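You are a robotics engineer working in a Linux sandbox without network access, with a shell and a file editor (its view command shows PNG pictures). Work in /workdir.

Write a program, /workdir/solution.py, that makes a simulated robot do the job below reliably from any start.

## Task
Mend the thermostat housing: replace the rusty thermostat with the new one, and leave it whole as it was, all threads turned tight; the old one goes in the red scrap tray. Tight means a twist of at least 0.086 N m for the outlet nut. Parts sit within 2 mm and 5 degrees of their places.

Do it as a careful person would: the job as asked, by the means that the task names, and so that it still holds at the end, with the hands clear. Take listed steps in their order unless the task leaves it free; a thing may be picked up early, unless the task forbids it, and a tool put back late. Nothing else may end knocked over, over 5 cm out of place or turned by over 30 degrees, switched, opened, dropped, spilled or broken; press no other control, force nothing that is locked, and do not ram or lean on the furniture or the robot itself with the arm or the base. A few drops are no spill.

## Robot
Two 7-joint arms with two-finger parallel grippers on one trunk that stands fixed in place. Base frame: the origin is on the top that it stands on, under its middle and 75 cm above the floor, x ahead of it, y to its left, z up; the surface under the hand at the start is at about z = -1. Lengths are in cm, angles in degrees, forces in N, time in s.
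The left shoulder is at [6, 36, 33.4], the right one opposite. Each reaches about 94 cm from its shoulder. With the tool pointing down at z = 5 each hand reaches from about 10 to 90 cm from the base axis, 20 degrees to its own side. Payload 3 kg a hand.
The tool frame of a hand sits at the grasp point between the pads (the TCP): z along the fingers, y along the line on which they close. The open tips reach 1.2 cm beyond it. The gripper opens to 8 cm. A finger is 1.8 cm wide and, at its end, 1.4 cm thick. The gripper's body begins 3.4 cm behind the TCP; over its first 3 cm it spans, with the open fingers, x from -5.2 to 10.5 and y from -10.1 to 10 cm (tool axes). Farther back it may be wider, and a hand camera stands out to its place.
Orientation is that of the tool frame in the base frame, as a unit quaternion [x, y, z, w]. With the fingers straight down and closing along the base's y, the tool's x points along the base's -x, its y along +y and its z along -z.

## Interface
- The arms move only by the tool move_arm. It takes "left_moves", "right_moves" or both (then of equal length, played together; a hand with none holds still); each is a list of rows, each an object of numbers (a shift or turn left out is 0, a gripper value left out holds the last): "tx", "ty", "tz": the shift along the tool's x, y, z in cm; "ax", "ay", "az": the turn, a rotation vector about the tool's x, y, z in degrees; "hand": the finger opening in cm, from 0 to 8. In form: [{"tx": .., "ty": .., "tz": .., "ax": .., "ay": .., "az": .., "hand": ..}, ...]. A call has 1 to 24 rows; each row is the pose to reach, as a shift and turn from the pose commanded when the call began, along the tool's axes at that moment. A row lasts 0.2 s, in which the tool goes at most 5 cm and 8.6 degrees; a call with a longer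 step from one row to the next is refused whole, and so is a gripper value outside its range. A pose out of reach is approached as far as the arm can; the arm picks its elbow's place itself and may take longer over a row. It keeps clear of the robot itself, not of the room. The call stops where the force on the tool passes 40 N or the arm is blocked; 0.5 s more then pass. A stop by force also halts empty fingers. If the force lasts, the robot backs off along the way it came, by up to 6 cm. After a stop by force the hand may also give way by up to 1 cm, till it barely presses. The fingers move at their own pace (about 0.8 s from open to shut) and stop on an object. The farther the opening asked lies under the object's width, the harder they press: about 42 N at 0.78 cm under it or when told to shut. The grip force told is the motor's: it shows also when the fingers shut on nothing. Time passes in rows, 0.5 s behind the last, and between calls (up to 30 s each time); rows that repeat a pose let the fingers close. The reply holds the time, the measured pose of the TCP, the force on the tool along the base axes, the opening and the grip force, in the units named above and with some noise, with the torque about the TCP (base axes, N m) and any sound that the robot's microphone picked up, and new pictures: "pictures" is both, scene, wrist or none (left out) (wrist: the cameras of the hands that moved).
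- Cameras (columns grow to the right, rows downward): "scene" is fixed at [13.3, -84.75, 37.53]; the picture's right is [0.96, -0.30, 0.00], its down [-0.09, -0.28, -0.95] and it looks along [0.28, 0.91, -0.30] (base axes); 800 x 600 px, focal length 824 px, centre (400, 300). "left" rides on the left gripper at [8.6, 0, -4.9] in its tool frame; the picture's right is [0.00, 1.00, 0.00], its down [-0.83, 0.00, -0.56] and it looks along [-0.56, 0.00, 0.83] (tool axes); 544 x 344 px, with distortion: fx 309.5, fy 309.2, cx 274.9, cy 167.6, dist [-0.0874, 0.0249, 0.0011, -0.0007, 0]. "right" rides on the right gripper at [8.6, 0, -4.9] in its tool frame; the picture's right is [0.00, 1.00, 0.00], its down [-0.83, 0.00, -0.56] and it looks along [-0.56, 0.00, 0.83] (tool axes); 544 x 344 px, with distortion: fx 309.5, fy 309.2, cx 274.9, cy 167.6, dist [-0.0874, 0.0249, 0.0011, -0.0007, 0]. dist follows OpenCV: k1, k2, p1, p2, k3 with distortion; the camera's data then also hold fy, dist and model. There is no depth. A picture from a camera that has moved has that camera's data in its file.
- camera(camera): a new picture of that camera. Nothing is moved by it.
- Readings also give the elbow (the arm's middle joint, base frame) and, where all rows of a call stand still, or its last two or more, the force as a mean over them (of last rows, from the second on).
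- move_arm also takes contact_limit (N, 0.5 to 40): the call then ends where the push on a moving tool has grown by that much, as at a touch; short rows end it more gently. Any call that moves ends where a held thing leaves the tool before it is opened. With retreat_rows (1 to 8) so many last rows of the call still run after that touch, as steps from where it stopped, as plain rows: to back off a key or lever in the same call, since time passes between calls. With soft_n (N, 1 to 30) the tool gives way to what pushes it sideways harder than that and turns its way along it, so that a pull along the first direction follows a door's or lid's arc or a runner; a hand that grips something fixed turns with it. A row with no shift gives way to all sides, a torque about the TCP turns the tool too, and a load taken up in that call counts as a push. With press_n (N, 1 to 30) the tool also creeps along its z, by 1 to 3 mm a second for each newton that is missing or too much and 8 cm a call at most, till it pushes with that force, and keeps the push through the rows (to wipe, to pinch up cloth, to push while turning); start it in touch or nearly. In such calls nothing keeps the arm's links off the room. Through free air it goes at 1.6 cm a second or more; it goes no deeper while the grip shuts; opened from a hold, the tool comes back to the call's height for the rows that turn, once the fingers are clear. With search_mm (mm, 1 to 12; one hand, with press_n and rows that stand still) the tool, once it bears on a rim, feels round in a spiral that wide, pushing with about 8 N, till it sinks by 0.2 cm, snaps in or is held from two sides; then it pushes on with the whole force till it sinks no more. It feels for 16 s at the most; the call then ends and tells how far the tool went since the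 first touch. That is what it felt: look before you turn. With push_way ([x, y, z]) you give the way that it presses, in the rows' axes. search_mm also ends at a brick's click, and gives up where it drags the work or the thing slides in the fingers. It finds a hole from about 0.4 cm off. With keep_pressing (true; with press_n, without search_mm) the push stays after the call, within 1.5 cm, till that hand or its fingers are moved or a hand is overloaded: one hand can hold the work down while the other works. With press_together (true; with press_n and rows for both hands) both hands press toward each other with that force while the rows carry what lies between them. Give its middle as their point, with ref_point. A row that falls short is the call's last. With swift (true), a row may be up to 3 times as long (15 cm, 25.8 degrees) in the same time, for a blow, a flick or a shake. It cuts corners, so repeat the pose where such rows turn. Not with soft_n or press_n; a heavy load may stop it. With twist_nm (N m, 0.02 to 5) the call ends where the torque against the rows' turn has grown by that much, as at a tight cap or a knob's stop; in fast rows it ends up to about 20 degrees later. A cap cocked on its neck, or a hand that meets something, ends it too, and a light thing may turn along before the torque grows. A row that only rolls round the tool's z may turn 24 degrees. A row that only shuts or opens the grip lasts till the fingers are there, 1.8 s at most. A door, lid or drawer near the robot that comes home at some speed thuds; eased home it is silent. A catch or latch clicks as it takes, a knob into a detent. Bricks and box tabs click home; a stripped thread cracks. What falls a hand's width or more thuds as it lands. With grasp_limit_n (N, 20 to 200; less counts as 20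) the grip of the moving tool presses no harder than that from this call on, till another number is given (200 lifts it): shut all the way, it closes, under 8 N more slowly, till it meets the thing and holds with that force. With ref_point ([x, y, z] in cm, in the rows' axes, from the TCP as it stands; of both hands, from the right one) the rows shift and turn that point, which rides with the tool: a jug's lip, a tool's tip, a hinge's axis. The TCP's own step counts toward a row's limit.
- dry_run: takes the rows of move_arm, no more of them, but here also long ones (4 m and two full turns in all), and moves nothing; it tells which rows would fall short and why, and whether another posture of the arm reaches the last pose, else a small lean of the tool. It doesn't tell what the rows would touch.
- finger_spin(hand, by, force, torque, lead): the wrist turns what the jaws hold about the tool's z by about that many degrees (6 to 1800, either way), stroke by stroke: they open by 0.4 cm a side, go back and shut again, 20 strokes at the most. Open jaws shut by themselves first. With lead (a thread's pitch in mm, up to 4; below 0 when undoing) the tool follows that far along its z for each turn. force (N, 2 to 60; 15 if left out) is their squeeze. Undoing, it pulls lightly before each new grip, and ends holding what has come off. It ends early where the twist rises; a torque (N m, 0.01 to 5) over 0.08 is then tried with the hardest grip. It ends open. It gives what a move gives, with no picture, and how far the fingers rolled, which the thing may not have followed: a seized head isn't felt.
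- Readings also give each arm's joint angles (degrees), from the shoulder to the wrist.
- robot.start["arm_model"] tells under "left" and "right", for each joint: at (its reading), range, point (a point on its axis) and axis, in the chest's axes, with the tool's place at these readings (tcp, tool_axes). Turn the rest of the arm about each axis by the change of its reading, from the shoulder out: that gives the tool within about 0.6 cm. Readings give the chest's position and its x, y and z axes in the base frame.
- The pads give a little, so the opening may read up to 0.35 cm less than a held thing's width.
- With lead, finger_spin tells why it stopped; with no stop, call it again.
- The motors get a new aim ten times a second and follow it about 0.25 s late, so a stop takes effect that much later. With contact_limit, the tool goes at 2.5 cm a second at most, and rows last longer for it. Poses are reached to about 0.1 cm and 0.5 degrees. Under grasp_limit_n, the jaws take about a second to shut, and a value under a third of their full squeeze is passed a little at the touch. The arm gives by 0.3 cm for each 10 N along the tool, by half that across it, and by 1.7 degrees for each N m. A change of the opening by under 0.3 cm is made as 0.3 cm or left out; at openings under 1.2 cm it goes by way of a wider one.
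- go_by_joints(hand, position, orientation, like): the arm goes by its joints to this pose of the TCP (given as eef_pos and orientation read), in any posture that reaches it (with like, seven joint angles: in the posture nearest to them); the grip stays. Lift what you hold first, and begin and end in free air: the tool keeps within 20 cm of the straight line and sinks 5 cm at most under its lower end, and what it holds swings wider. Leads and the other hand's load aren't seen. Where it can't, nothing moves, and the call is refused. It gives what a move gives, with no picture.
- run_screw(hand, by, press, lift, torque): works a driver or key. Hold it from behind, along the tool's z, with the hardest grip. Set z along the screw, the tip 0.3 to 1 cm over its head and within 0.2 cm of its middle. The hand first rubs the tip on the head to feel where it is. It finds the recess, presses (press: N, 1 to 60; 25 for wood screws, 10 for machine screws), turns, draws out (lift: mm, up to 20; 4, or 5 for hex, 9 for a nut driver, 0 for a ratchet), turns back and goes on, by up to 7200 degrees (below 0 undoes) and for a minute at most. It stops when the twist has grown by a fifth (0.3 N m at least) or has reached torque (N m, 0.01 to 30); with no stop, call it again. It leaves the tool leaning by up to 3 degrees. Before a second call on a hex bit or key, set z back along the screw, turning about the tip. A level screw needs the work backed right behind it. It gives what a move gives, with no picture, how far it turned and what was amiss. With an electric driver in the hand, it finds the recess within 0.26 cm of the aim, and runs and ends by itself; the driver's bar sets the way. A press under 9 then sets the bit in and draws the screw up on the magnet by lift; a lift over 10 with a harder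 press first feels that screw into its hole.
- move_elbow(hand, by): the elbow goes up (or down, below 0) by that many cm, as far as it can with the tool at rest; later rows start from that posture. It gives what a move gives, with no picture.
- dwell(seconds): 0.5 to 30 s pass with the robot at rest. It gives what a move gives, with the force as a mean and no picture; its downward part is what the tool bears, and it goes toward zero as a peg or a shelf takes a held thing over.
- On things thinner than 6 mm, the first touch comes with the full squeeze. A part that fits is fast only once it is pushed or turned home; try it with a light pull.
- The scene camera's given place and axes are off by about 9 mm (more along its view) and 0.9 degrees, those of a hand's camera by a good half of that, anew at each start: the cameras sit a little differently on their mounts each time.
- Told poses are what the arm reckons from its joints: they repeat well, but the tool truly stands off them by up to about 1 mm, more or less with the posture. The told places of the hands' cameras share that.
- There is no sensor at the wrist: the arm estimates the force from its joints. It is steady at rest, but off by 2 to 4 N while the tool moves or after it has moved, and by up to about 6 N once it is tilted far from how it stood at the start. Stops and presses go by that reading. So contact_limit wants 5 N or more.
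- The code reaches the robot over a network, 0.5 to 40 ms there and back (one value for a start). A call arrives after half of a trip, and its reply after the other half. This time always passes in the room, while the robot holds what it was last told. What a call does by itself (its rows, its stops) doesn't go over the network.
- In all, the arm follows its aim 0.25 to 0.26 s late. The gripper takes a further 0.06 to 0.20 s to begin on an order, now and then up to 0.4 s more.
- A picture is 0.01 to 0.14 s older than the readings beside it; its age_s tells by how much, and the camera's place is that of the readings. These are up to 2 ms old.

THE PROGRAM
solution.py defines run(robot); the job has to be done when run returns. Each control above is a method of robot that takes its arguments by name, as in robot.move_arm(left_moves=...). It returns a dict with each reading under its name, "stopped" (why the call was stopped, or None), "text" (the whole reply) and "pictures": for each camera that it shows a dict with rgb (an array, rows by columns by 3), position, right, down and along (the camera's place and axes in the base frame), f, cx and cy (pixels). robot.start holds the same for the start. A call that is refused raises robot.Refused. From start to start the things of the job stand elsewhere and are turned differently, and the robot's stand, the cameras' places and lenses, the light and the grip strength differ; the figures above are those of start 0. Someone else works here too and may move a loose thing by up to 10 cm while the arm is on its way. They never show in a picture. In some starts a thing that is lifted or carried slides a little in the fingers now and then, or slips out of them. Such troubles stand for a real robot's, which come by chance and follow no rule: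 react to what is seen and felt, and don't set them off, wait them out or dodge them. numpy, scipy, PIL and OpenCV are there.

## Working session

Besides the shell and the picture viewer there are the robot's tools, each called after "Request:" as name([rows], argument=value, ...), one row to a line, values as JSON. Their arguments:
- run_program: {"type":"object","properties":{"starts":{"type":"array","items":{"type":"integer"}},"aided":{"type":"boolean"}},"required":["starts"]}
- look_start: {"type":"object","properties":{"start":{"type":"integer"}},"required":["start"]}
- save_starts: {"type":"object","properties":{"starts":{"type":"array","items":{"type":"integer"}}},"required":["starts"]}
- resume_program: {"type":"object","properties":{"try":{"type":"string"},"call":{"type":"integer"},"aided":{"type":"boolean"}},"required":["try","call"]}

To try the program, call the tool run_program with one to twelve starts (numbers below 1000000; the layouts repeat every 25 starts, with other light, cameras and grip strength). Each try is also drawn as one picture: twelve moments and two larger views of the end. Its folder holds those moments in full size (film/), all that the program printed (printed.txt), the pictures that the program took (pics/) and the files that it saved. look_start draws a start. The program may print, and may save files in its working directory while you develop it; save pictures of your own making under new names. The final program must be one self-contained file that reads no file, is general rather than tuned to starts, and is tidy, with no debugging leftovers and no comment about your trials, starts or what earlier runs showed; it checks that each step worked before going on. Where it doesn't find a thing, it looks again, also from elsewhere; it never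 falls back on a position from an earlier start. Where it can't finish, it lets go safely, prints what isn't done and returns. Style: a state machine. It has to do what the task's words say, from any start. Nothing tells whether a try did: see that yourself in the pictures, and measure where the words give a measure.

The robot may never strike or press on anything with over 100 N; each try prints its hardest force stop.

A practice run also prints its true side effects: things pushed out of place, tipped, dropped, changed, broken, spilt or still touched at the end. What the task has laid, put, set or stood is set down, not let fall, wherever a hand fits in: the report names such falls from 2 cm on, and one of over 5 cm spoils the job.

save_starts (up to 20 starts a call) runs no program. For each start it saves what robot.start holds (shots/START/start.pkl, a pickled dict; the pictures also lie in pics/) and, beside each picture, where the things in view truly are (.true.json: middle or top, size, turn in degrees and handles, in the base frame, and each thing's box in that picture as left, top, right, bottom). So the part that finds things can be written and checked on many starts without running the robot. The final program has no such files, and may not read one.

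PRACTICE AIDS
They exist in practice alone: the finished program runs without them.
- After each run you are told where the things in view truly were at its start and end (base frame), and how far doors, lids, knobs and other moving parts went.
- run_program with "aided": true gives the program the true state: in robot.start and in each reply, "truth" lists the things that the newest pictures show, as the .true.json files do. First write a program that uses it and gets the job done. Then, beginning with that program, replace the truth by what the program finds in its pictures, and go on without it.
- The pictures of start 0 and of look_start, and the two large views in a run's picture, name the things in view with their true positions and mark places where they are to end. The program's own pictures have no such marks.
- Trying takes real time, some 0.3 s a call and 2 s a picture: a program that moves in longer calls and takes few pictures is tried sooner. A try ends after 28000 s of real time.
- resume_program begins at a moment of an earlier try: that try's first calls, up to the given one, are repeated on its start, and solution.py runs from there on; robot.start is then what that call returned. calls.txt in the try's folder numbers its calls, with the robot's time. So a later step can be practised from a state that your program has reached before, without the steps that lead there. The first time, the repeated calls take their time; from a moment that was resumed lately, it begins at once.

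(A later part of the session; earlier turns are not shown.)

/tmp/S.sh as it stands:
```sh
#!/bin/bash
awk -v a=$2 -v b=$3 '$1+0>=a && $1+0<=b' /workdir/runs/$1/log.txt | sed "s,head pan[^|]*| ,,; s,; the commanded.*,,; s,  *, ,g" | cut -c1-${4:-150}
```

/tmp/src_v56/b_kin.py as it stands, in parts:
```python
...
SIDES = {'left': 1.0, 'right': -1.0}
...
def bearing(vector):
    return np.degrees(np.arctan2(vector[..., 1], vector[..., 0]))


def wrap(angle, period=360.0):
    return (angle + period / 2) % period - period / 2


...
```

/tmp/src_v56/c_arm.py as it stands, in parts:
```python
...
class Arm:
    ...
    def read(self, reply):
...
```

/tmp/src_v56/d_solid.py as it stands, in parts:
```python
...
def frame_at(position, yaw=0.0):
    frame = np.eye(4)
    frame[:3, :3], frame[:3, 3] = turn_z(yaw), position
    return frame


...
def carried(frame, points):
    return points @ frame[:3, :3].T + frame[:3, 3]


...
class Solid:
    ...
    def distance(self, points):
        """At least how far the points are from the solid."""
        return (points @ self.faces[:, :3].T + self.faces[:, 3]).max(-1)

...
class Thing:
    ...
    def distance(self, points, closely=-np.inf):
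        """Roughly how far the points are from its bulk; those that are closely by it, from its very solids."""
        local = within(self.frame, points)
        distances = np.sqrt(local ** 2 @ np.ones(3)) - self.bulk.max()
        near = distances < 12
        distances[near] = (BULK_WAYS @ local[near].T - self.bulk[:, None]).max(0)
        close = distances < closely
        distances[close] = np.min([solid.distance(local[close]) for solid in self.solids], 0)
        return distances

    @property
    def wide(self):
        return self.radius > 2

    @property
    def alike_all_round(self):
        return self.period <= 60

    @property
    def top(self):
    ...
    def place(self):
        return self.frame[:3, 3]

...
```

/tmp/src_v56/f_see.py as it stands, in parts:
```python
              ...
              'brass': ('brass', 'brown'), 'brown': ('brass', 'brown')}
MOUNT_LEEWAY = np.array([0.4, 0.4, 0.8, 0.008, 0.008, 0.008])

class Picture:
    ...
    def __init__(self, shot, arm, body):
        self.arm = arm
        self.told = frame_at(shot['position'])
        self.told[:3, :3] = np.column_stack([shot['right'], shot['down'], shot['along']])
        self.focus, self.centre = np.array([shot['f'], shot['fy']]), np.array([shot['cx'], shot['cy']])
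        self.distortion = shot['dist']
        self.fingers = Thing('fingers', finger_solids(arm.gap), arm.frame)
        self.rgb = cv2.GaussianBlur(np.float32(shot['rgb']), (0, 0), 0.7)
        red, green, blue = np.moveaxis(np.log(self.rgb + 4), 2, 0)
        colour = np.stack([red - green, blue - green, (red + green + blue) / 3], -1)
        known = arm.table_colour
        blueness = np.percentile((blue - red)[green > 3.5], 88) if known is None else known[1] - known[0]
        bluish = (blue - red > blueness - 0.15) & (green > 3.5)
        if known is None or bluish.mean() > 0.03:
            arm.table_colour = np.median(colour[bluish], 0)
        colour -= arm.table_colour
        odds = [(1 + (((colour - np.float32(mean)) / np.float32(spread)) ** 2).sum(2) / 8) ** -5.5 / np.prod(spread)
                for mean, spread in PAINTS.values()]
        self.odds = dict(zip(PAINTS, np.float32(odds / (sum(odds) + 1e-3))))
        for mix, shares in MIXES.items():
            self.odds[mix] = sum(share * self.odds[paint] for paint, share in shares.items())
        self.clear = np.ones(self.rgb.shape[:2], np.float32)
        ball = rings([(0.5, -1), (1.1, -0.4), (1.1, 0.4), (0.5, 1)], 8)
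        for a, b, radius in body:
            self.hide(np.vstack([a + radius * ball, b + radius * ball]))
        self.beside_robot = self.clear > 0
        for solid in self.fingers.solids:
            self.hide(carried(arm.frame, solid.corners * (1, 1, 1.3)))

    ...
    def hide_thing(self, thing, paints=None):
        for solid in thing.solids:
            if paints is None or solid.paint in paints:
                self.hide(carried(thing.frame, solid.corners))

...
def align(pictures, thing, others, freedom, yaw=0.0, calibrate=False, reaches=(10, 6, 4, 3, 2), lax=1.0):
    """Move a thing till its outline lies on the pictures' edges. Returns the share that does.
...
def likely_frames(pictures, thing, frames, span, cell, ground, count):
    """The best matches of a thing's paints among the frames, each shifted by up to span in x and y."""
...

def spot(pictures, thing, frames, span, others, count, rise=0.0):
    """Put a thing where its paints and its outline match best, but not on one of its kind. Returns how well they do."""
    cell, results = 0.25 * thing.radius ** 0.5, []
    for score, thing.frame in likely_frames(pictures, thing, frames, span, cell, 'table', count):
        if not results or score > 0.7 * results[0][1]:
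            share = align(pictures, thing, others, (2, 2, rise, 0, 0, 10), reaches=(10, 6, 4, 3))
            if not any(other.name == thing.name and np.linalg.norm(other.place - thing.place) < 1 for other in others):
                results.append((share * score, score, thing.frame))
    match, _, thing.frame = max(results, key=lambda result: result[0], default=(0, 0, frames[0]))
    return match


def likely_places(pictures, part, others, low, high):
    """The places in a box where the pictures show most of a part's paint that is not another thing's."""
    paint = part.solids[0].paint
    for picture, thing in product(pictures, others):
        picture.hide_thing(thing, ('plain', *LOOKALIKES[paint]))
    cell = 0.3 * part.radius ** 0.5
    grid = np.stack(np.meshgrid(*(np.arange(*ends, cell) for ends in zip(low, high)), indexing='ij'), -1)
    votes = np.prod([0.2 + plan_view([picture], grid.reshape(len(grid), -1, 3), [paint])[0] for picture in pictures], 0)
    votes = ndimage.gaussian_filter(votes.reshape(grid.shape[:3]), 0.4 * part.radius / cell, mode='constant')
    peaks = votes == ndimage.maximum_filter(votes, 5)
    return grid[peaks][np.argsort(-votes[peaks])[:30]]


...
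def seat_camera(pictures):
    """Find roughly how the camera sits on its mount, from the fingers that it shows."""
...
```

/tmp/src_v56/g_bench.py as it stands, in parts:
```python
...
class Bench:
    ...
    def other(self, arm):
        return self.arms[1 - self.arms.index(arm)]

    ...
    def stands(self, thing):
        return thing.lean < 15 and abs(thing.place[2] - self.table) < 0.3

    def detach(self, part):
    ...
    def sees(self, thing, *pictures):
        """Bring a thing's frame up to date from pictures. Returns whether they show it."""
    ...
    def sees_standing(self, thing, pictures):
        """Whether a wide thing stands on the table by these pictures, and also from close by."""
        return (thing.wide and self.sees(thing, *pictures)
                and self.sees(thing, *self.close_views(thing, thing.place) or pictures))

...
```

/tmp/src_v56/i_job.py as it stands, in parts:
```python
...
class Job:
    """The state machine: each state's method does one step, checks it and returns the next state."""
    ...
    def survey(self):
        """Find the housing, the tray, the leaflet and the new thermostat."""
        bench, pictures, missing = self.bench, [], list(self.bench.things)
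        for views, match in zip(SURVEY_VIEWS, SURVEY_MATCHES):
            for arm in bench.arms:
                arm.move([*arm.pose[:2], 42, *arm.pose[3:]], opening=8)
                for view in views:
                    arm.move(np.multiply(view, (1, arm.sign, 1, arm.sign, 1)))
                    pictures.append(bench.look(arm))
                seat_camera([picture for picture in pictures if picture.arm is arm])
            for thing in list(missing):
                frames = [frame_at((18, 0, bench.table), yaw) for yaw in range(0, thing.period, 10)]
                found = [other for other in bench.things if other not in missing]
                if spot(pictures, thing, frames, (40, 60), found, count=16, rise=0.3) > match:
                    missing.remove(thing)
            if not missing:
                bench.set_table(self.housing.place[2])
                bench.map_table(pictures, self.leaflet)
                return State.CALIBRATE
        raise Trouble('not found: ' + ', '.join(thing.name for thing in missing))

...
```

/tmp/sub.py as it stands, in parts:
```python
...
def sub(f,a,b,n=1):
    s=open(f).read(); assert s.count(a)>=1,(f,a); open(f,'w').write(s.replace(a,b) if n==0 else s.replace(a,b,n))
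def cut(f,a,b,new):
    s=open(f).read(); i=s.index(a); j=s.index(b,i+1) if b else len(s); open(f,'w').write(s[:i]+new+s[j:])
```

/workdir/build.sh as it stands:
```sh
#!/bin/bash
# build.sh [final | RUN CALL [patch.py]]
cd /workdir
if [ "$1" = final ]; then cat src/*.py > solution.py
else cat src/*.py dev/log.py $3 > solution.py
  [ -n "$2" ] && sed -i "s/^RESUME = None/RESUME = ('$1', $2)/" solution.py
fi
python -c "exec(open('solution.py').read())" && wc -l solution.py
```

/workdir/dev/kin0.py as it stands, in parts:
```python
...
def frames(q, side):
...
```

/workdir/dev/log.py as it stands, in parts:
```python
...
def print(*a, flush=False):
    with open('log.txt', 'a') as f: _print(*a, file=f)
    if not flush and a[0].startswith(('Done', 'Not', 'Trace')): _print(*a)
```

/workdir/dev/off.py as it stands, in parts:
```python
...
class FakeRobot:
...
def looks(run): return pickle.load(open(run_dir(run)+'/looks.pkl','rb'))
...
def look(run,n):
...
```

View /workdir/view/p.png

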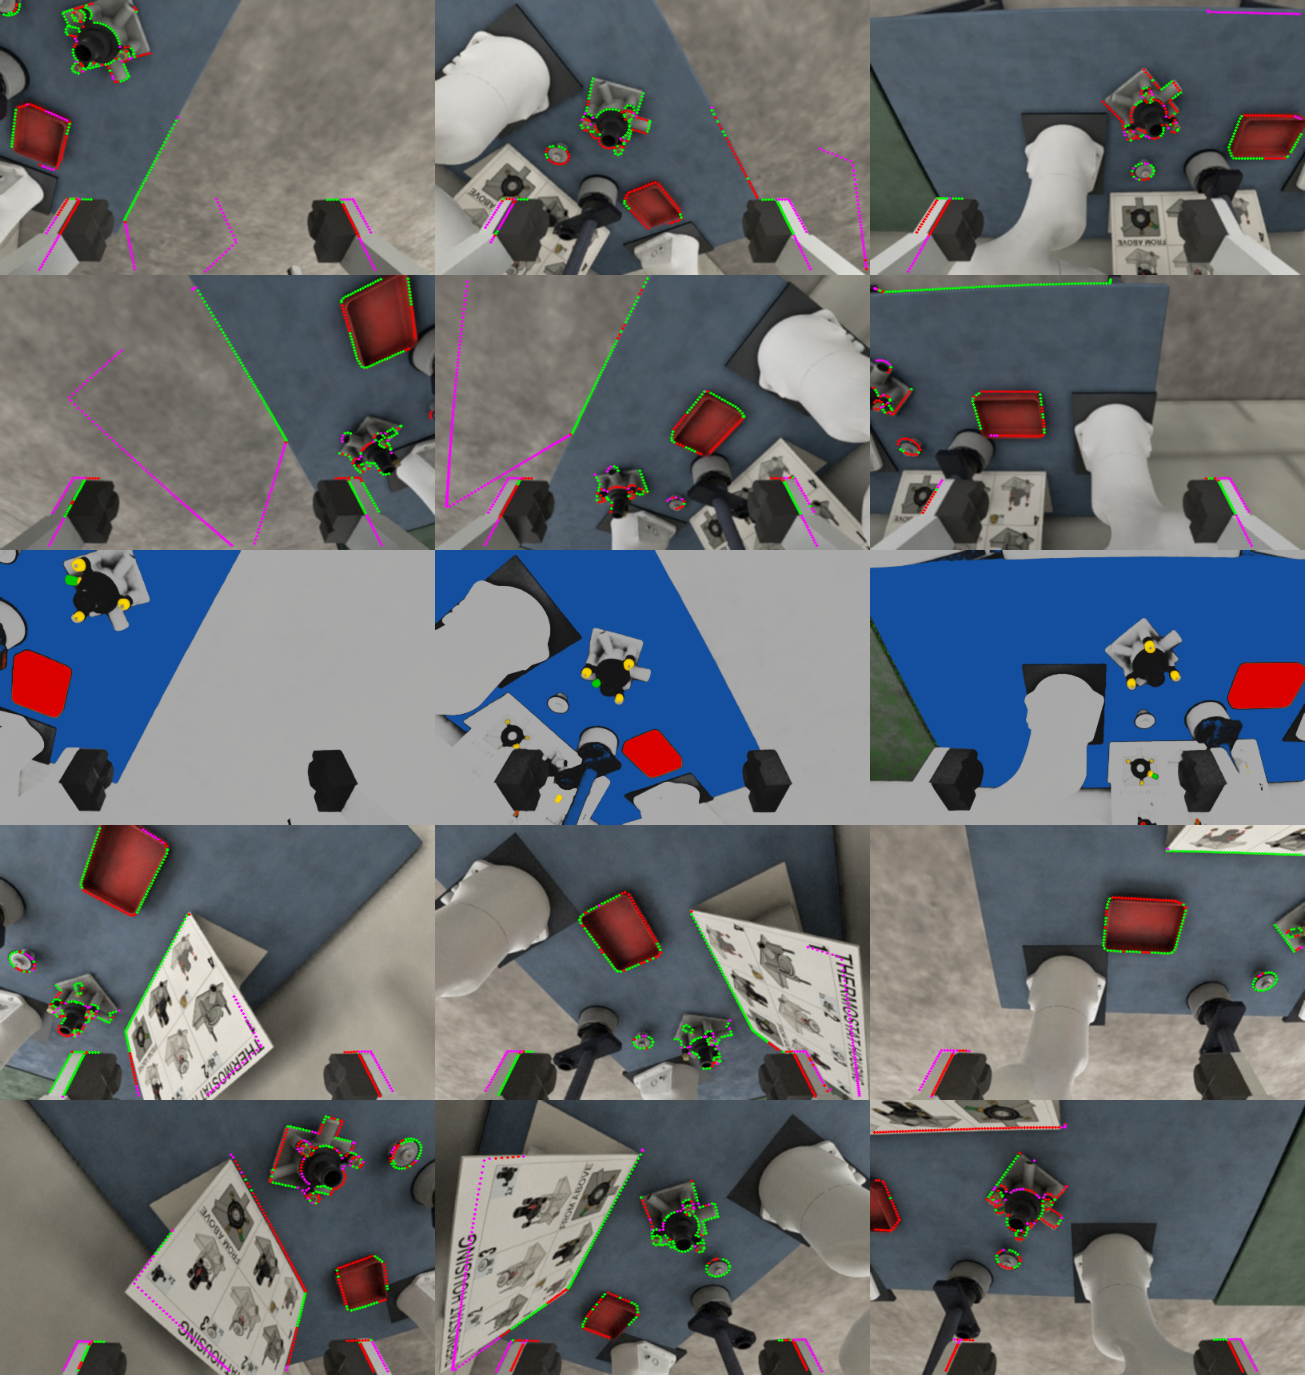

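```bash
cd /workdir && export OMP_NUM_THREADS=1 OPENBLAS_NUM_THREADS=1 && cat > /tmp/e2.py <<'EOF'
exec(open('/tmp/sub.py').read())
sub('src/f_see.py', "'plain'", "'print'", 0)
sub('src/e_parts.py', "'plain'", "'print'", 0)
sub('src/f_see.py', """        self.clear = np.ones(self.rgb.shape[:2], np.float32)
""", """        detail = abs(green - cv2.blur(green, (9, 9))) * cv2.erode(self.odds['print'], np.ones((9, 9)))
        self.odds['print'] *= np.clip(cv2.blur(detail, (61, 61)) / PRINT_DETAIL, 0, 1) ** 2
        self.clear = np.ones(self.rgb.shape[:2], np.float32)
""")
sub('src/f_see.py', "MOUNT_LEEWAY =", """# Print differs from the floor and the walls by this much fine detail in its log brightness.
PRINT_DETAIL = 0.05
MOUNT_LEEWAY =""")
EOF
python /tmp/e2.py; cat > /tmp/a.py <<'EOF'
exec(open('/workdir/dev/off.py').read())
rows=[]
for run in ('055_start713','055_start711','042_start415'):
    L=looks(run); P=[look(run,l['n'])[0] for l in [L[1],L[2],L[3],L[5]]]
    rows+=[np.hstack([np.uint8(p.rgb[...,::-1]) for p in P]),np.hstack([np.uint8(np.dstack([p.odds['print']*255]*3)) for p in P])]
cv2.imwrite('/workdir/view/p.png',cv2.resize(np.vstack(rows),None,fx=.55,fy=.55,interpolation=cv2.INTER_AREA))
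EOF
python /tmp/a.py
```

```text
(no output)
```

View /workdir/view/p.png

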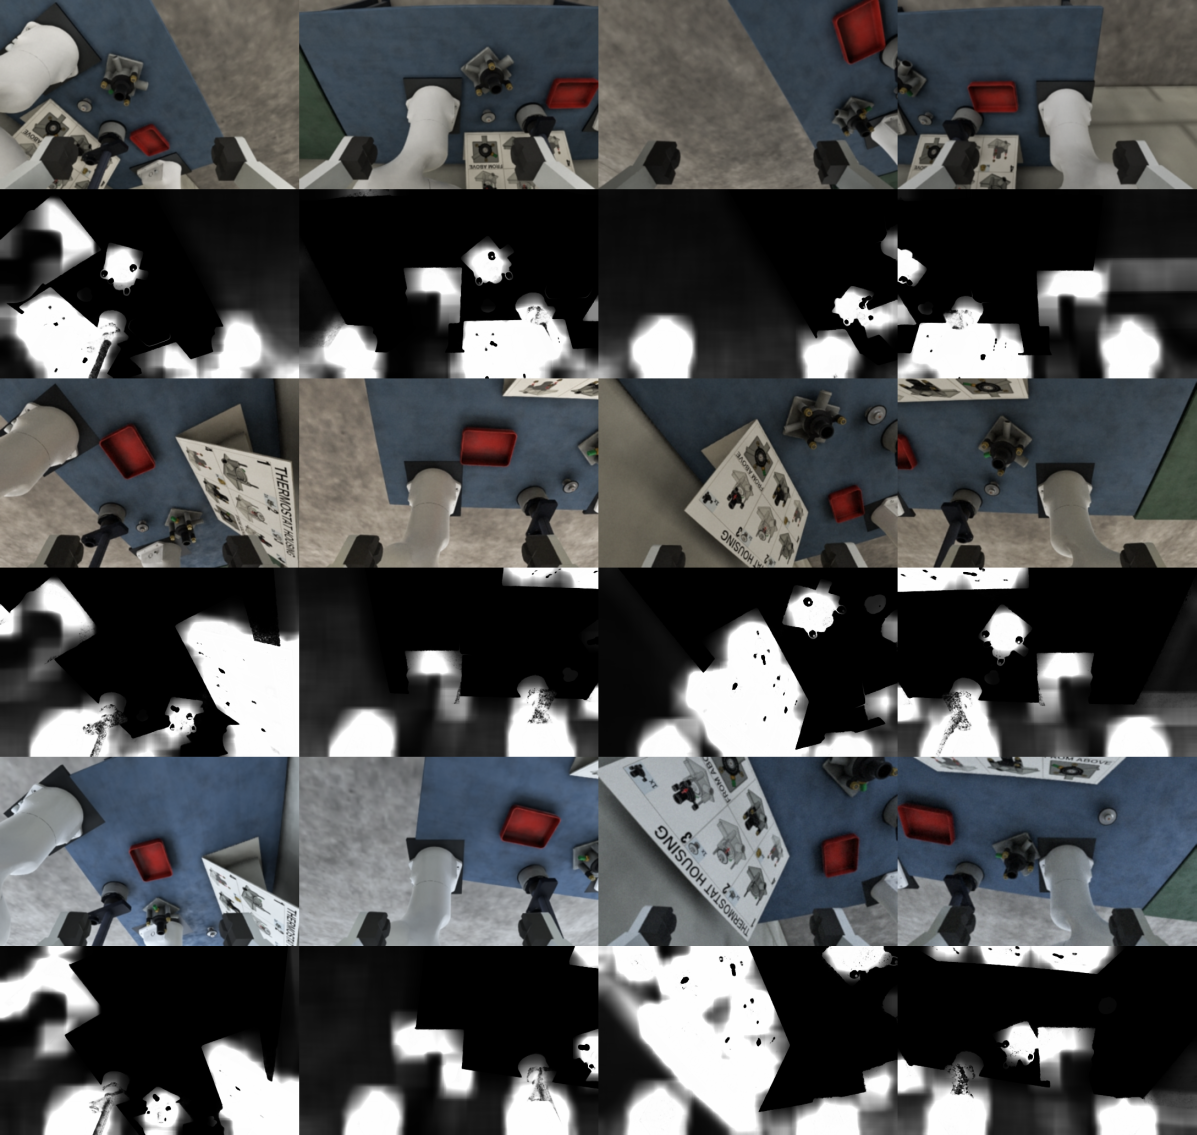

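```bash
cd /workdir && export OMP_NUM_THREADS=1 OPENBLAS_NUM_THREADS=1 && cat > /tmp/e2.py <<'EOF'
exec(open('/tmp/sub.py').read())
cut('src/f_see.py', "def spot(", "def likely_places", '''def spot(pictures, thing, frames, span, others, count, rise=0.0):
    """Put a thing where its paints and its outline match best, but not within another. Returns how well they do."""
    cell, reaches, results = 0.25 * thing.radius ** 0.5, np.geomspace(10 + thing.radius / 1.5, 3, 5, dtype=int), []
    for score, thing.frame in likely_frames(pictures, thing, frames, span, cell, 'table', count):
        if not results or score > 0.7 * results[0][1]:
            share = align(pictures, thing, others, (2, 2, rise, 0, 0, 10), reaches=reaches)
            if not any(other.covers(thing) for other in others):
                results.append((share * score, score, thing.frame))
    match, _, thing.frame = max(results, key=lambda result: result[0], default=(0, 0, frames[0]))
    return match


''')
sub('src/d_solid.py', '''    @property
    def wide(self):''', '''    def covers(self, other):
        """Whether another thing that is no larger has its place within this one's footprint."""
        beneath = np.array([[*other.place[:2], self.place[2] + 0.2]])
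        return other is not self and other.radius <= self.radius and self.distance(beneath)[0] < 0

    @property
    def wide(self):''')
sub('src/g_bench.py', '''        return thing.lean < 15 and abs(thing.place[2] - self.table) < 0.3
''', '''        """Whether a thing stands upright on the bare table."""
        upright = thing.lean < 15 and abs(thing.place[2] - self.table) < 0.3
        return upright and not any(other.covers(thing) for other in self.things)
''')
sub('src/g_bench.py', '''        return (thing.wide and self.sees(thing, *pictures)
''', '''        return (thing.wide and self.sees(thing, *pictures) and self.stands(thing)
''')
sub('src/i_job.py', '''                if spot(pictures, thing, frames, (40, 60)''', '''                for picture, other in product(pictures, found):
                    picture.hide_thing(other)
                if spot(pictures, thing, frames, (40, 60)''')
EOF
python /tmp/e2.py; awk 'length>120' src/*.py; cat > /tmp/sv.py <<'EOF'
exec(open('/workdir/dev/off.py').read())
cv2.setNumThreads(1)
def allspots(pictures, thing, frames, span, others, count, rise):
    cell, reaches, results = 0.25 * thing.radius ** 0.5, np.geomspace(10 + thing.radius / 1.5, 3, 5, dtype=int), []
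    for score, thing.frame in likely_frames(pictures, thing, frames, span, cell, 'table', count):
        if results and score < .7*results[0][0]: continue
        s1 = align(pictures, thing, others, (2, 2, rise, 0, 0, 10), reaches=reaches)
        if not any(o.covers(thing) for o in others): results.append((score, s1, 0, thing.frame))
    return results
for run in sys.argv[1:]:
    run=run.split('/')[-1]
    try: L=looks(run); pics=[look(run,l['n'])[0] for l in L[:6]]
    except Exception as e: continue
    tr=[t for l in L for t in l['truth'] if t['name']=='leaflet']
    for side in SIDES:
        ps=[p for p in pics if p.arm.side==side]
        for p in ps: p.arm=ps[0].arm
        ps[0].arm.mount=np.zeros(6); seat_camera(ps)
    J=Job(FakeRobot()); found=[]; out=run[9:]
    for t in J.bench.things:
        R=allspots(pics,t,[frame_at((18,0,-0.5),y) for y in range(0,t.period,10)],(40,60),found,16,0.3)
        best=max(R,key=lambda r:r[0]*r[1]); t.frame=best[3]; found.append(t)
        for p in pics: p.hide_thing(t)
        F=[r for r in R if np.linalg.norm(r[3][:3,3]-t.place)>4 or (t.period>1 and abs(wrap(bearing(r[3][:,0])-t.yaw,t.period))>20)]
        f=max(F+[(0,0,0,np.eye(4))],key=lambda r:r[0]*r[1])
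        out+=f' | {t.name[0]} {best[0]*best[1]:.2f}/{f[0]*f[1]:.2f}'
        if t is J.leaflet: out+=f' {t.place[:2].round()} {t.yaw:.0f}'+(f" e{(carried(t.frame,np.array([9.65,0,13.25]))-tr[0]['centre'])[:2].round(1)}" if tr else '')
    print(out,t.place[:2].round(),flush=True)
EOF
(python /tmp/sv.py runs/056_* runs/055_* runs/039_start4{13,06,08,02} > /tmp/o1 & python /tmp/sv.py runs/052_* runs/042_* > /tmp/o2; wait); cat /tmp/o1 /tmp/o2
```

```text
800 | h 0.27/0.03 | s 0.45/0.20 | l 0.30/0.18 [ 41. -14.] 23 e[ 0.3 -0.2] | n 0.50/0.13 [ 23. -27.]
801 | h 0.37/0.00 | s 0.51/0.31 | l 0.40/0.08 [ 41. -11.] 15 e[-0.1 -0. ] | n 0.56/0.11 [ 33. -26.]
803 | h 0.29/0.06 | s 0.38/0.20 | l 0.30/0.18 [41. 16.] 7 e[-0.2  0.2] | n 0.45/0.09 [16. -4.]
806 | h 0.32/0.00 | s 0.57/0.25 | l 0.38/0.16 [ 35. -18.] 3 e[ 0.2 -0.2] | n 0.47/0.24 [ 27. -11.]
808 | h 0.45/0.00 | s 0.62/0.30 | l 0.34/0.19 [35. -1.] 5 e[-0.1  0. ] | n 0.63/0.20 [ 12. -22.]
809 | h 0.39/0.00 | s 0.53/0.21 | l 0.32/0.18 [ 39. -14.] -2 e[-0.2 -0.7] | n 0.58/0.14 [  9. -22.]
811 | h 0.30/0.00 | s 0.45/0.18 | l 0.25/0.15 [35. -5.] 0 e[-0.3 -0.4] | n 0.38/0.21 [  7. -11.]
814 | h 0.43/0.00 | s 0.61/0.30 | l 0.37/0.18 [43.  9.] -1 e[0.1 0.1] | n 0.53/0.00 [ 32. -11.]
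816 | h 0.26/0.05 | s 0.41/0.17 | l 0.26/0.14 [ 38. -21.] -1 e[ 0.1 -1.1] | n 0.28/0.12 [ 19. -29.]
819 | h 0.40/0.00 | s 0.64/0.32 | l 0.42/0.06 [39. -5.] -10 e[ 0.  -0.7] | n 0.56/0.13 [21. -5.]
821 | h 0.36/0.00 | s 0.53/0.27 | l 0.33/0.13 [34.  5.] 3 e[-0.4  1.4] | n 0.42/0.11 [  3. -16.]
822 | h 0.24/0.04 | s 0.44/0.18 | l 0.24/0.21 [34. -4.] 10 e[ 0.4 -1. ] | n 0.51/0.17 [ 22. -39.]
700 | h 0.26/0.03 | s 0.43/0.22 | l 0.32/0.14 [ 42. -14.] 23 e[ 0.7 -0.5] | n 0.28/0.18 [ 23. -27.]
702 | h 0.35/0.00 | s 0.62/0.26 | l 0.26/0.12 [ 38. -29.] 10 e[ 0.2 -1.1] | n 0.56/0.16 [ 23. -30.]
704 | h 0.47/0.00 | s 0.66/0.22 | l 0.45/0.27 [35. -7.] 24 e[-0.  -0.2] | n 0.53/0.13 [ 27. -37.]
705 | h 0.35/0.07 | s 0.58/0.27 | l 0.40/0.11 [35. -2.] -17 e[-0.  -0.6] | n 0.39/0.15 [ 10. -10.]
708 | h 0.29/0.00 | s 0.52/0.19 | l 0.36/0.23 [35. -1.] 5 e[ 0.2 -0.4] | n 0.54/0.19 [ 12. -23.]
710 | h 0.40/0.00 | s 0.54/0.29 | l 0.37/0.11 [40. 12.] 7 e[0.1 0.3] | n 0.47/0.13 [15. -2.]
711 | h 0.34/0.00 | s 0.53/0.27 | l 0.30/0.13 [35. -5.] 0 e[-0.2 -0.6] | n 0.45/0.15 [  7. -11.]
713 | h 0.36/0.00 | s 0.43/0.26 | l 0.29/0.08 [-10.   2.] 179 e[ 0.1 -0.5] | n 0.40/0.10 [ 1. 17.]
715 | h 0.38/0.00 | s 0.49/0.22 | l 0.31/0.13 [ 35. -21.] -5 e[0.3 0.2] | n 0.46/0.12 [ 25. -46.]
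718 | h 0.29/0.05 | s 0.48/0.22 | l 0.38/0.25 [35.  2.] 12 e[-0.2  1.4] | n 0.44/0.19 [20.  6.]
720 | h 0.37/0.00 | s 0.47/0.22 | l 0.32/0.19 [37. -9.] 4 e[ 0.1 -0.5] | n 0.57/0.15 [ 22. -21.]
722 | h 0.38/0.00 | s 0.65/0.28 | l 0.45/0.28 [34. -4.] 9 e[ 0.2 -1.4] | n 0.52/0.11 [ 22. -39.]
413 | h 0.42/0.00 | s 0.68/0.28 | l 0.33/0.15 [40. -3.] 1 | n 0.50/0.19 [ 29. -16.]
406 | h 0.40/0.00 | s 0.70/0.32 | l 0.36/0.21 [ 35. -18.] 3 | n 0.58/0.15 [ 26. -11.]
408 | h 0.36/0.00 | s 0.50/0.26 | l 0.22/0.14 [35.  0.] 5 | n 0.46/0.14 [ 11. -23.]
402 | h 0.42/0.00 | s 0.60/0.28 | l 0.33/0.19 [ 38. -28.] 10 | n 0.61/0.30 [ 23. -31.]
601 | h 0.36/0.00 | s 0.54/0.30 | l 0.33/0.17 [ 41. -11.] 15 | n 0.53/0.12 [ 33. -26.]
603 | h 0.34/0.00 | s 0.63/0.30 | l 0.33/0.17 [41. 16.] 6 | n 0.50/0.11 [16. -3.]
604 | h 0.31/0.04 | s 0.58/0.23 | l 0.36/0.28 [35. -7.] 25 | n 0.51/0.13 [ 28. -37.]
609 | h 0.35/0.00 | s 0.56/0.24 | l 0.20/0.11 [ 39. -14.] -1 | n 0.49/0.16 [ 10. -23.]
612 | h 0.33/0.00 | s 0.56/0.29 | l 0.34/0.21 [40. 25.] -14 | n 0.39/0.14 [12. -7.]
614 | h 0.39/0.00 | s 0.55/0.27 | l 0.29/0.10 [43.  9.] -1 | n 0.60/0.00 [ 33. -11.]
616 | h 0.39/0.07 | s 0.57/0.25 | l 0.30/0.17 [ 38. -20.] -1 | n 0.39/0.11 [ 19. -29.]
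619 | h 0.33/0.00 | s 0.47/0.25 | l 0.32/0.06 [39. -4.] -11 | n 0.47/0.12 [21. -5.]
621 | h 0.34/0.00 | s 0.44/0.22 | l 0.32/0.12 [34.  4.] 3 | n 0.50/0.17 [  4. -16.]
622 | h 0.42/0.00 | s 0.58/0.26 | l 0.45/0.26 [33. -3.] 9 | n 0.54/0.12 [ 22. -39.]
623 | h 0.38/0.00 | s 0.49/0.25 | l 0.40/0.11 [-14.  -8.] 174 | n 0.49/0.13 [-1. 20.]
407 | h 0.01/0.01 | s 0.00/0.00 | l 0.00/0.00 [ -3. -48.] 110 | n 0.09/0.09 [30. 40.]
409 | h 0.39/0.00 | s 0.62/0.25 | l 0.28/0.12 [ 39. -14.] -2 | n 0.35/0.14 [ 10. -23.]
410 | h 0.35/0.00 | s 0.53/0.31 | l 0.44/0.10 [40. 12.] 6 | n 0.59/0.18 [15. -2.]
411 | h 0.36/0.00 | s 0.43/0.22 | l 0.26/0.14 [36. -5.] -0 | n 0.49/0.14 [  7. -11.]
414 | h 0.38/0.00 | s 0.45/0.23 | l 0.41/0.12 [43.  9.] -0 | n 0.54/0.09 [ 32. -11.]
415 | h 0.24/0.00 | s 0.48/0.19 | l 0.19/0.11 [ 35. -22.] -6 | n 0.48/0.13 [ 25. -47.]
416 | h 0.31/0.06 | s 0.44/0.21 | l 0.32/0.09 [ 37. -20.] -1 | n 0.38/0.15 [ 19. -29.]
417 | h 0.29/0.00 | s 0.50/0.20 | l 0.27/0.14 [35. -9.] -17 | n 0.38/0.12 [ 12. -21.]
418 | h 0.41/0.00 | s 0.50/0.26 | l 0.37/0.21 [35.  1.] 12 | n 0.49/0.08 [20.  6.]
420 | h 0.34/0.00 | s 0.54/0.24 | l 0.34/0.21 [37. -9.] 4 | n 0.53/0.13 [ 22. -21.]
422 | h 0.31/0.00 | s 0.57/0.23 | l 0.38/0.20 [34. -3.] 10 | n 0.40/0.15 [ 22. -39.]
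424 | h 0.35/0.00 | s 0.56/0.23 | l 0.33/0.20 [37.  2.] -11 | n 0.52/0.12 [ 13. -23.]
```

```bash
cd /workdir && ./build.sh final && /tmp/S.sh 056_start808 462 626 165 | grep -v "settle\| go \[" | head -70
```

```text
1956 solution.py
 462 827 grasp new thermostat 1.98 42.1 [ 0.04 -0. 4.4 ] F [-0.2 0.9 2.3]
 464 828 check_hold new thermostat 0.98 gap 1.98 fit [ 0.07 -0.02 4.34] [-0.4 0.1 -0.1] hold [ 0.04 -0. 4.4 ] err [ 0.18 -0.11 0.08] 0.1 tilt 0
 467 833 approach left [ 24.8 -3.93 13.53 -25.36 0.09] cost l20 l20 q [ 61. 4. 4. 149. -0. 28. 40.]
 468 833 check_hold new thermostat 0.93 gap 1.98 fit [0.05 0. 4.34] [-0.4 -0. 0. ] hold [ 0.04 -0. 4.4 ] err [ 0.07 -0.06 -0.01] -0.2 tilt 1
 468 833 sees housing True 0.94 [24.81 -3.9 -0.18] -24.79 err [ 0.06 -0.03 0.02] 0.2 tilt 0
 469 835 DROP new thermostat [ 24.85 -3.92 7.27 -24.79 0.09] from housing 0.0
 472 838 TROUBLE in fit_new the left arm stopped: made drop
 472 838 recover ========= cpu 48
 474 839 TROUBLE in check_hold the new thermostat has slipped out of the fingers
 474 839 recover ========= cpu 48
 476 841 search ========= cpu 48
 479 846 approach left [ 23.52 -1.14 10.72 -65. 0. ] cost l0 q [ 66. 4. -1. 154. 0. 21. -0.]
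 484 850 approach left [ 24.56 -4.19 10.72 -130. 0. ] cost l4 q [ 58. 8. 6. 148. -2. 23. -63.]
 489 855 approach left [ 24.48 -3.71 10.72 -210. 0. ] cost l1 q [ 51. 8. 14. 149. -5. 23. -142.]
 491 856 sees housing True 0.81 [24.82 -3.9 -0.18] -24.84 err [ 0.07 -0.03 0.02] 0.2 tilt 0
 491 856 sits new thermostat True 0.73 [ 0.01 -0.04 0. ] 0.3 err [ 0.02 -0.1 0. ] 0.2 tilt 0
 491 856 sees housing True 0.88 [24.79 -3.87 -0.18] -24.81 err [0.04 0.01 0.02] 0.2 tilt 0
 491 856 sits new thermostat True 0.95 [-0.04 -0.01 0.02] 0.31 err [-0.01 -0.07 0. ] 0.2 tilt 0
 491 856 sees housing True 0.93 [24.8 -3.87 -0.18] -24.84 err [0.05 0.01 0.02] 0.2 tilt 0
 491 856 sits new thermostat True 0.94 [-0.04 0.05 0.01] 0.42 err [ 0. -0.07 0. ] 0.2 tilt 0
 491 856 finds_seated new thermostat True
 491 856 fit_outlet ========= cpu 48
 491 856 take_up left
 494 864 TROUBLE in approach no hand gets there l2 r2 l1 r1 l23 l20 r21 l2 l20 r21
 497 872 approach left [ 40.93 29.06 10.62 -58.79 0. ] cost l3 r3 l1 r1 l3 r3 l20 l20 r21 q [ 35. -3. -25. 164. -4. 18. -45.]
 498 872 sees outlet True 0.94 [40.9 29.08 -0.18] -58.81 err [0.04 0.01 0.02] 0.2 tilt 0
 500 874 sees outlet True 0.9 [40.93 29.05 -0.18] -58.79 err [ 0.08 -0.02 0.02] 0.2 tilt 0
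 507 880 grasp outlet 3.28 41.9 [-0.01 -0. 4.82] F [0.8 1.7 1.4]
 509 882 check_hold outlet 0.89 gap 3.28 fit [-0.01 -0.06 4.83] [ 0.6 -0.2 0.1] hold [-0.01 -0. 4.82] err [ 0.09 -0.05 0.02] 0.2 tilt 0
 512 884 approach left [ 39.99 29.02 6.17 -59.87 -0.14] cost l9 l33 q [ 36. 8. -20. 164. 18. 8. -60.]
 513 884 check_hold outlet 0.89 gap 3.28 fit [ 0. -0.05 4.83] [ 0.4 -0.2 -0. ] hold [-0.01 -0. 4.82] err [ 0.06 -0. 0.04] 0.1 tilt 0
 515 885 check_hold outlet 0.88 gap 3.28 fit [ 0.02 -0.05 4.84] [ 0.4 -0.2 0. ] hold [-0.01 -0. 4.82] err [0.13 0.01 0.05] 0.1 tilt 0
 520 890 sees outlet True 0.89 [39.93 29.01 -0.18] -59.79 err [0.06 0.03 0.02] 0.2 tilt 0
 523 893 approach left [ 39.93 29.01 8.32 -59.79 0. ] cost l1 r1 l5 l15 r18 q [ 40. 3. -27. 165. 5. 12. -51.]
 524 893 sees outlet True 0.89 [39.95 29.01 -0.18] -59.81 err [0.08 0.03 0.02] 0.2 tilt 0
 526 894 sees outlet True 0.9 [39.95 29.01 -0.18] -59.78 err [0.08 0.03 0.02] 0.2 tilt 0
 531 900 grasp outlet 3.28 42.3 [-0.02 -0. 4.84] F [ 0.4 -0.8 2.1]
 533 901 check_hold outlet 0.86 gap 3.28 fit [-0.04 -0.04 4.85] [ 0.7 -0.2 0.1] hold [-0.02 -0. 4.84] err [0.11 0. 0.02] 0.2 tilt 0
 533 901 take_up left
 539 912 !! move_arm stops so far: 1, the hardest at 49 N | stopped in row 12 (left hand): the force on the tool passed its limit at 49 N (the readings are from afte
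 539 912 TROUBLE in approach the left arm stopped: stopped in row 12 (left hand): the force on the tool passed its limit at 49 N (the readings are from after the sto
 539 912 recover ========= cpu 54
 541 913 check_hold outlet 0.93 gap 3.28 fit [0.49 0.01 4.95] [ 0.1 5.7 -2.8] hold [-0.02 -0. 4.84] SLID err [ 0.08 -0.06 0.02] 0.6 tilt 3
 544 917 !! move_arm stops so far: 2, the hardest at 49 N | stopped in row 8 (left hand): the force on the tool passed its limit at 46 N (the readings are from after
 544 917 TROUBLE in approach the left arm stopped: stopped in row 8 (left hand): the force on the tool passed its limit at 46 N (the readings are from after the stop
 544 917 recover ========= cpu 55
 546 918 check_hold outlet 0.92 gap 3.28 fit [ 0.46 -0.03 4.94] [ 0.1 0.1 -0.1] hold [0.49 0.01 4.95] err [0.06 0.02 0.03] -0.4 tilt 1
 550 928 approach left [ 34.01 -28.99 14.18 -180. -5.78] cost l17 l33 q [ 46. 45. 25. 85. -14. 57. -107.]
 551 928 check_hold outlet 0.92 gap 3.28 fit [ 0.41 -0.01 4.93] [-0.3 -0.4 -0.1] hold [0.49 0.01 4.95] err [ 0.04 0.03 -0.01] -0.3 tilt 0
 551 928 TROUBLE in recover something stands where the outlet was to go
 551 928 recover ========= cpu 55
 553 929 check_hold outlet 0.92 gap 3.28 fit [0.45 0. 4.92] [-0.4 -0.4 0. ] hold [0.49 0.01 4.95] err [ 0.01 0.05 -0.05] -0.2 tilt 0
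 556 935 approach left [ 24.01 -28.99 6.97 -180. -5.78] cost l16 l41 q [ 52. 46. 25. 95. -17. 46. -97.]
 557 935 check_hold outlet 0.96 gap 3.28 fit [0.45 0.03 4.89] [ 0. -0.1 0. ] hold [0.49 0.01 4.95] err [ 0.05 -0.06 -0.04] 0.5 tilt 1
 557 935 TROUBLE in recover something stands where the outlet was to go
 557 935 recover ========= cpu 56
 559 936 check_hold outlet 0.96 gap 3.28 fit [0.46 0.02 4.9 ] [ 0. -0.1 -0. ] hold [0.49 0.01 4.95] err [ 0.08 -0.06 -0.04] 0.5 tilt 1
 563 944 approach left [ 40. -29.01 6.97 60. -5.78] cost l23 l41 q [ 83. 58. -28. 74. 23. 58. 113.]
 564 944 check_hold outlet 0.79 gap 3.28 fit [0.5 0.03 4.95] [-0.2 -0.1 -0. ] hold [0.49 0.01 4.95] err [0.08 0.02 0.04] 0.4 tilt 0
 566 946 check_hold outlet 0.72 gap 3.28 fit [0.47 0.01 4.98] [-0.1 -0.2 -0. ] hold [0.49 0.01 4.95] err [0.04 0.02 0.01] -0.2 tilt 1
 571 951 sees outlet True 0.85 [ 39.96 -28.91 -0.16] 62.64 err [0.02 0. 0.04] -0.4 tilt 0
 571 951 fit_outlet ========= cpu 56
 571 951 take_up left
 579 974 approach left [ 39.94 -28.91 10.62 22.64 0. ] cost l2 r2 l41 r41 l17 l6 r10 l19 l6 q [ 54. 49. 11. 80. -10. 53. 90.]
 580 974 sees outlet True 0.85 [ 39.97 -28.87 -0.16] 62.7 err [0.03 0.04 0.04] -0.3 tilt 0
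 582 976 sees outlet True 0.84 [ 39.95 -28.89 -0.16] 62.73 err [0.01 0.03 0.04] -0.3 tilt 0
 590 983 grasp outlet 3.2 42.3 [-0.02 0. 4.75] F [-1.2 0.5 1.8]
 592 984 check_hold outlet 0.7 gap 3.2 fit [-0.03 -0.01 4.75] [ 0. 0.2 -0.3] hold [-0.02 0. 4.75] err [ 0.01 -0.02 0.06] -0.3 tilt 0
 596 997 approach left [ 24.79 -3.84 13.88 -64.97 -0.01] cost l52 l58 q [ 33. 3. 31. 149. -4. 29. 3.]
 597 997 check_hold outlet 0.91 gap 3.2 fit [-0.04 -0. 4.77] [ 0.1 0.1 -0.5] hold [-0.02 0. 4.75] err [0.04 0.02 0.04] -0.9 tilt 0
```

```bash
cd /workdir && ls && wc -l src/*.py solution.py && cat build.sh && ls runs | tail -15
```

```text
build.sh
dev
mont.py
pics
runs
shots
solution.py
src
start0
view
    16 src/a_head.py
   150 src/b_kin.py
   140 src/c_arm.py
   148 src/d_solid.py
    56 src/e_parts.py
   293 src/f_see.py
   367 src/g_bench.py
   423 src/h_hand.py
   363 src/i_job.py
  1956 solution.py
  3912 total
#!/bin/bash
# build.sh [final | RUN CALL [patch.py]]
cd /workdir
if [ "$1" = final ]; then cat src/*.py > solution.py
else cat src/*.py dev/log.py $3 > solution.py
  [ -n "$2" ] && sed -i "s/^RESUME = None/RESUME = ('$1', $2)/" solution.py
fi
python -c "exec(open('solution.py').read())" && wc -l solution.py
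055_start718
055_start720
055_start722
056_start800
056_start801
056_start803
056_start806
056_start808
056_start809
056_start811
056_start814
056_start816
056_start819
056_start821
056_start822
```

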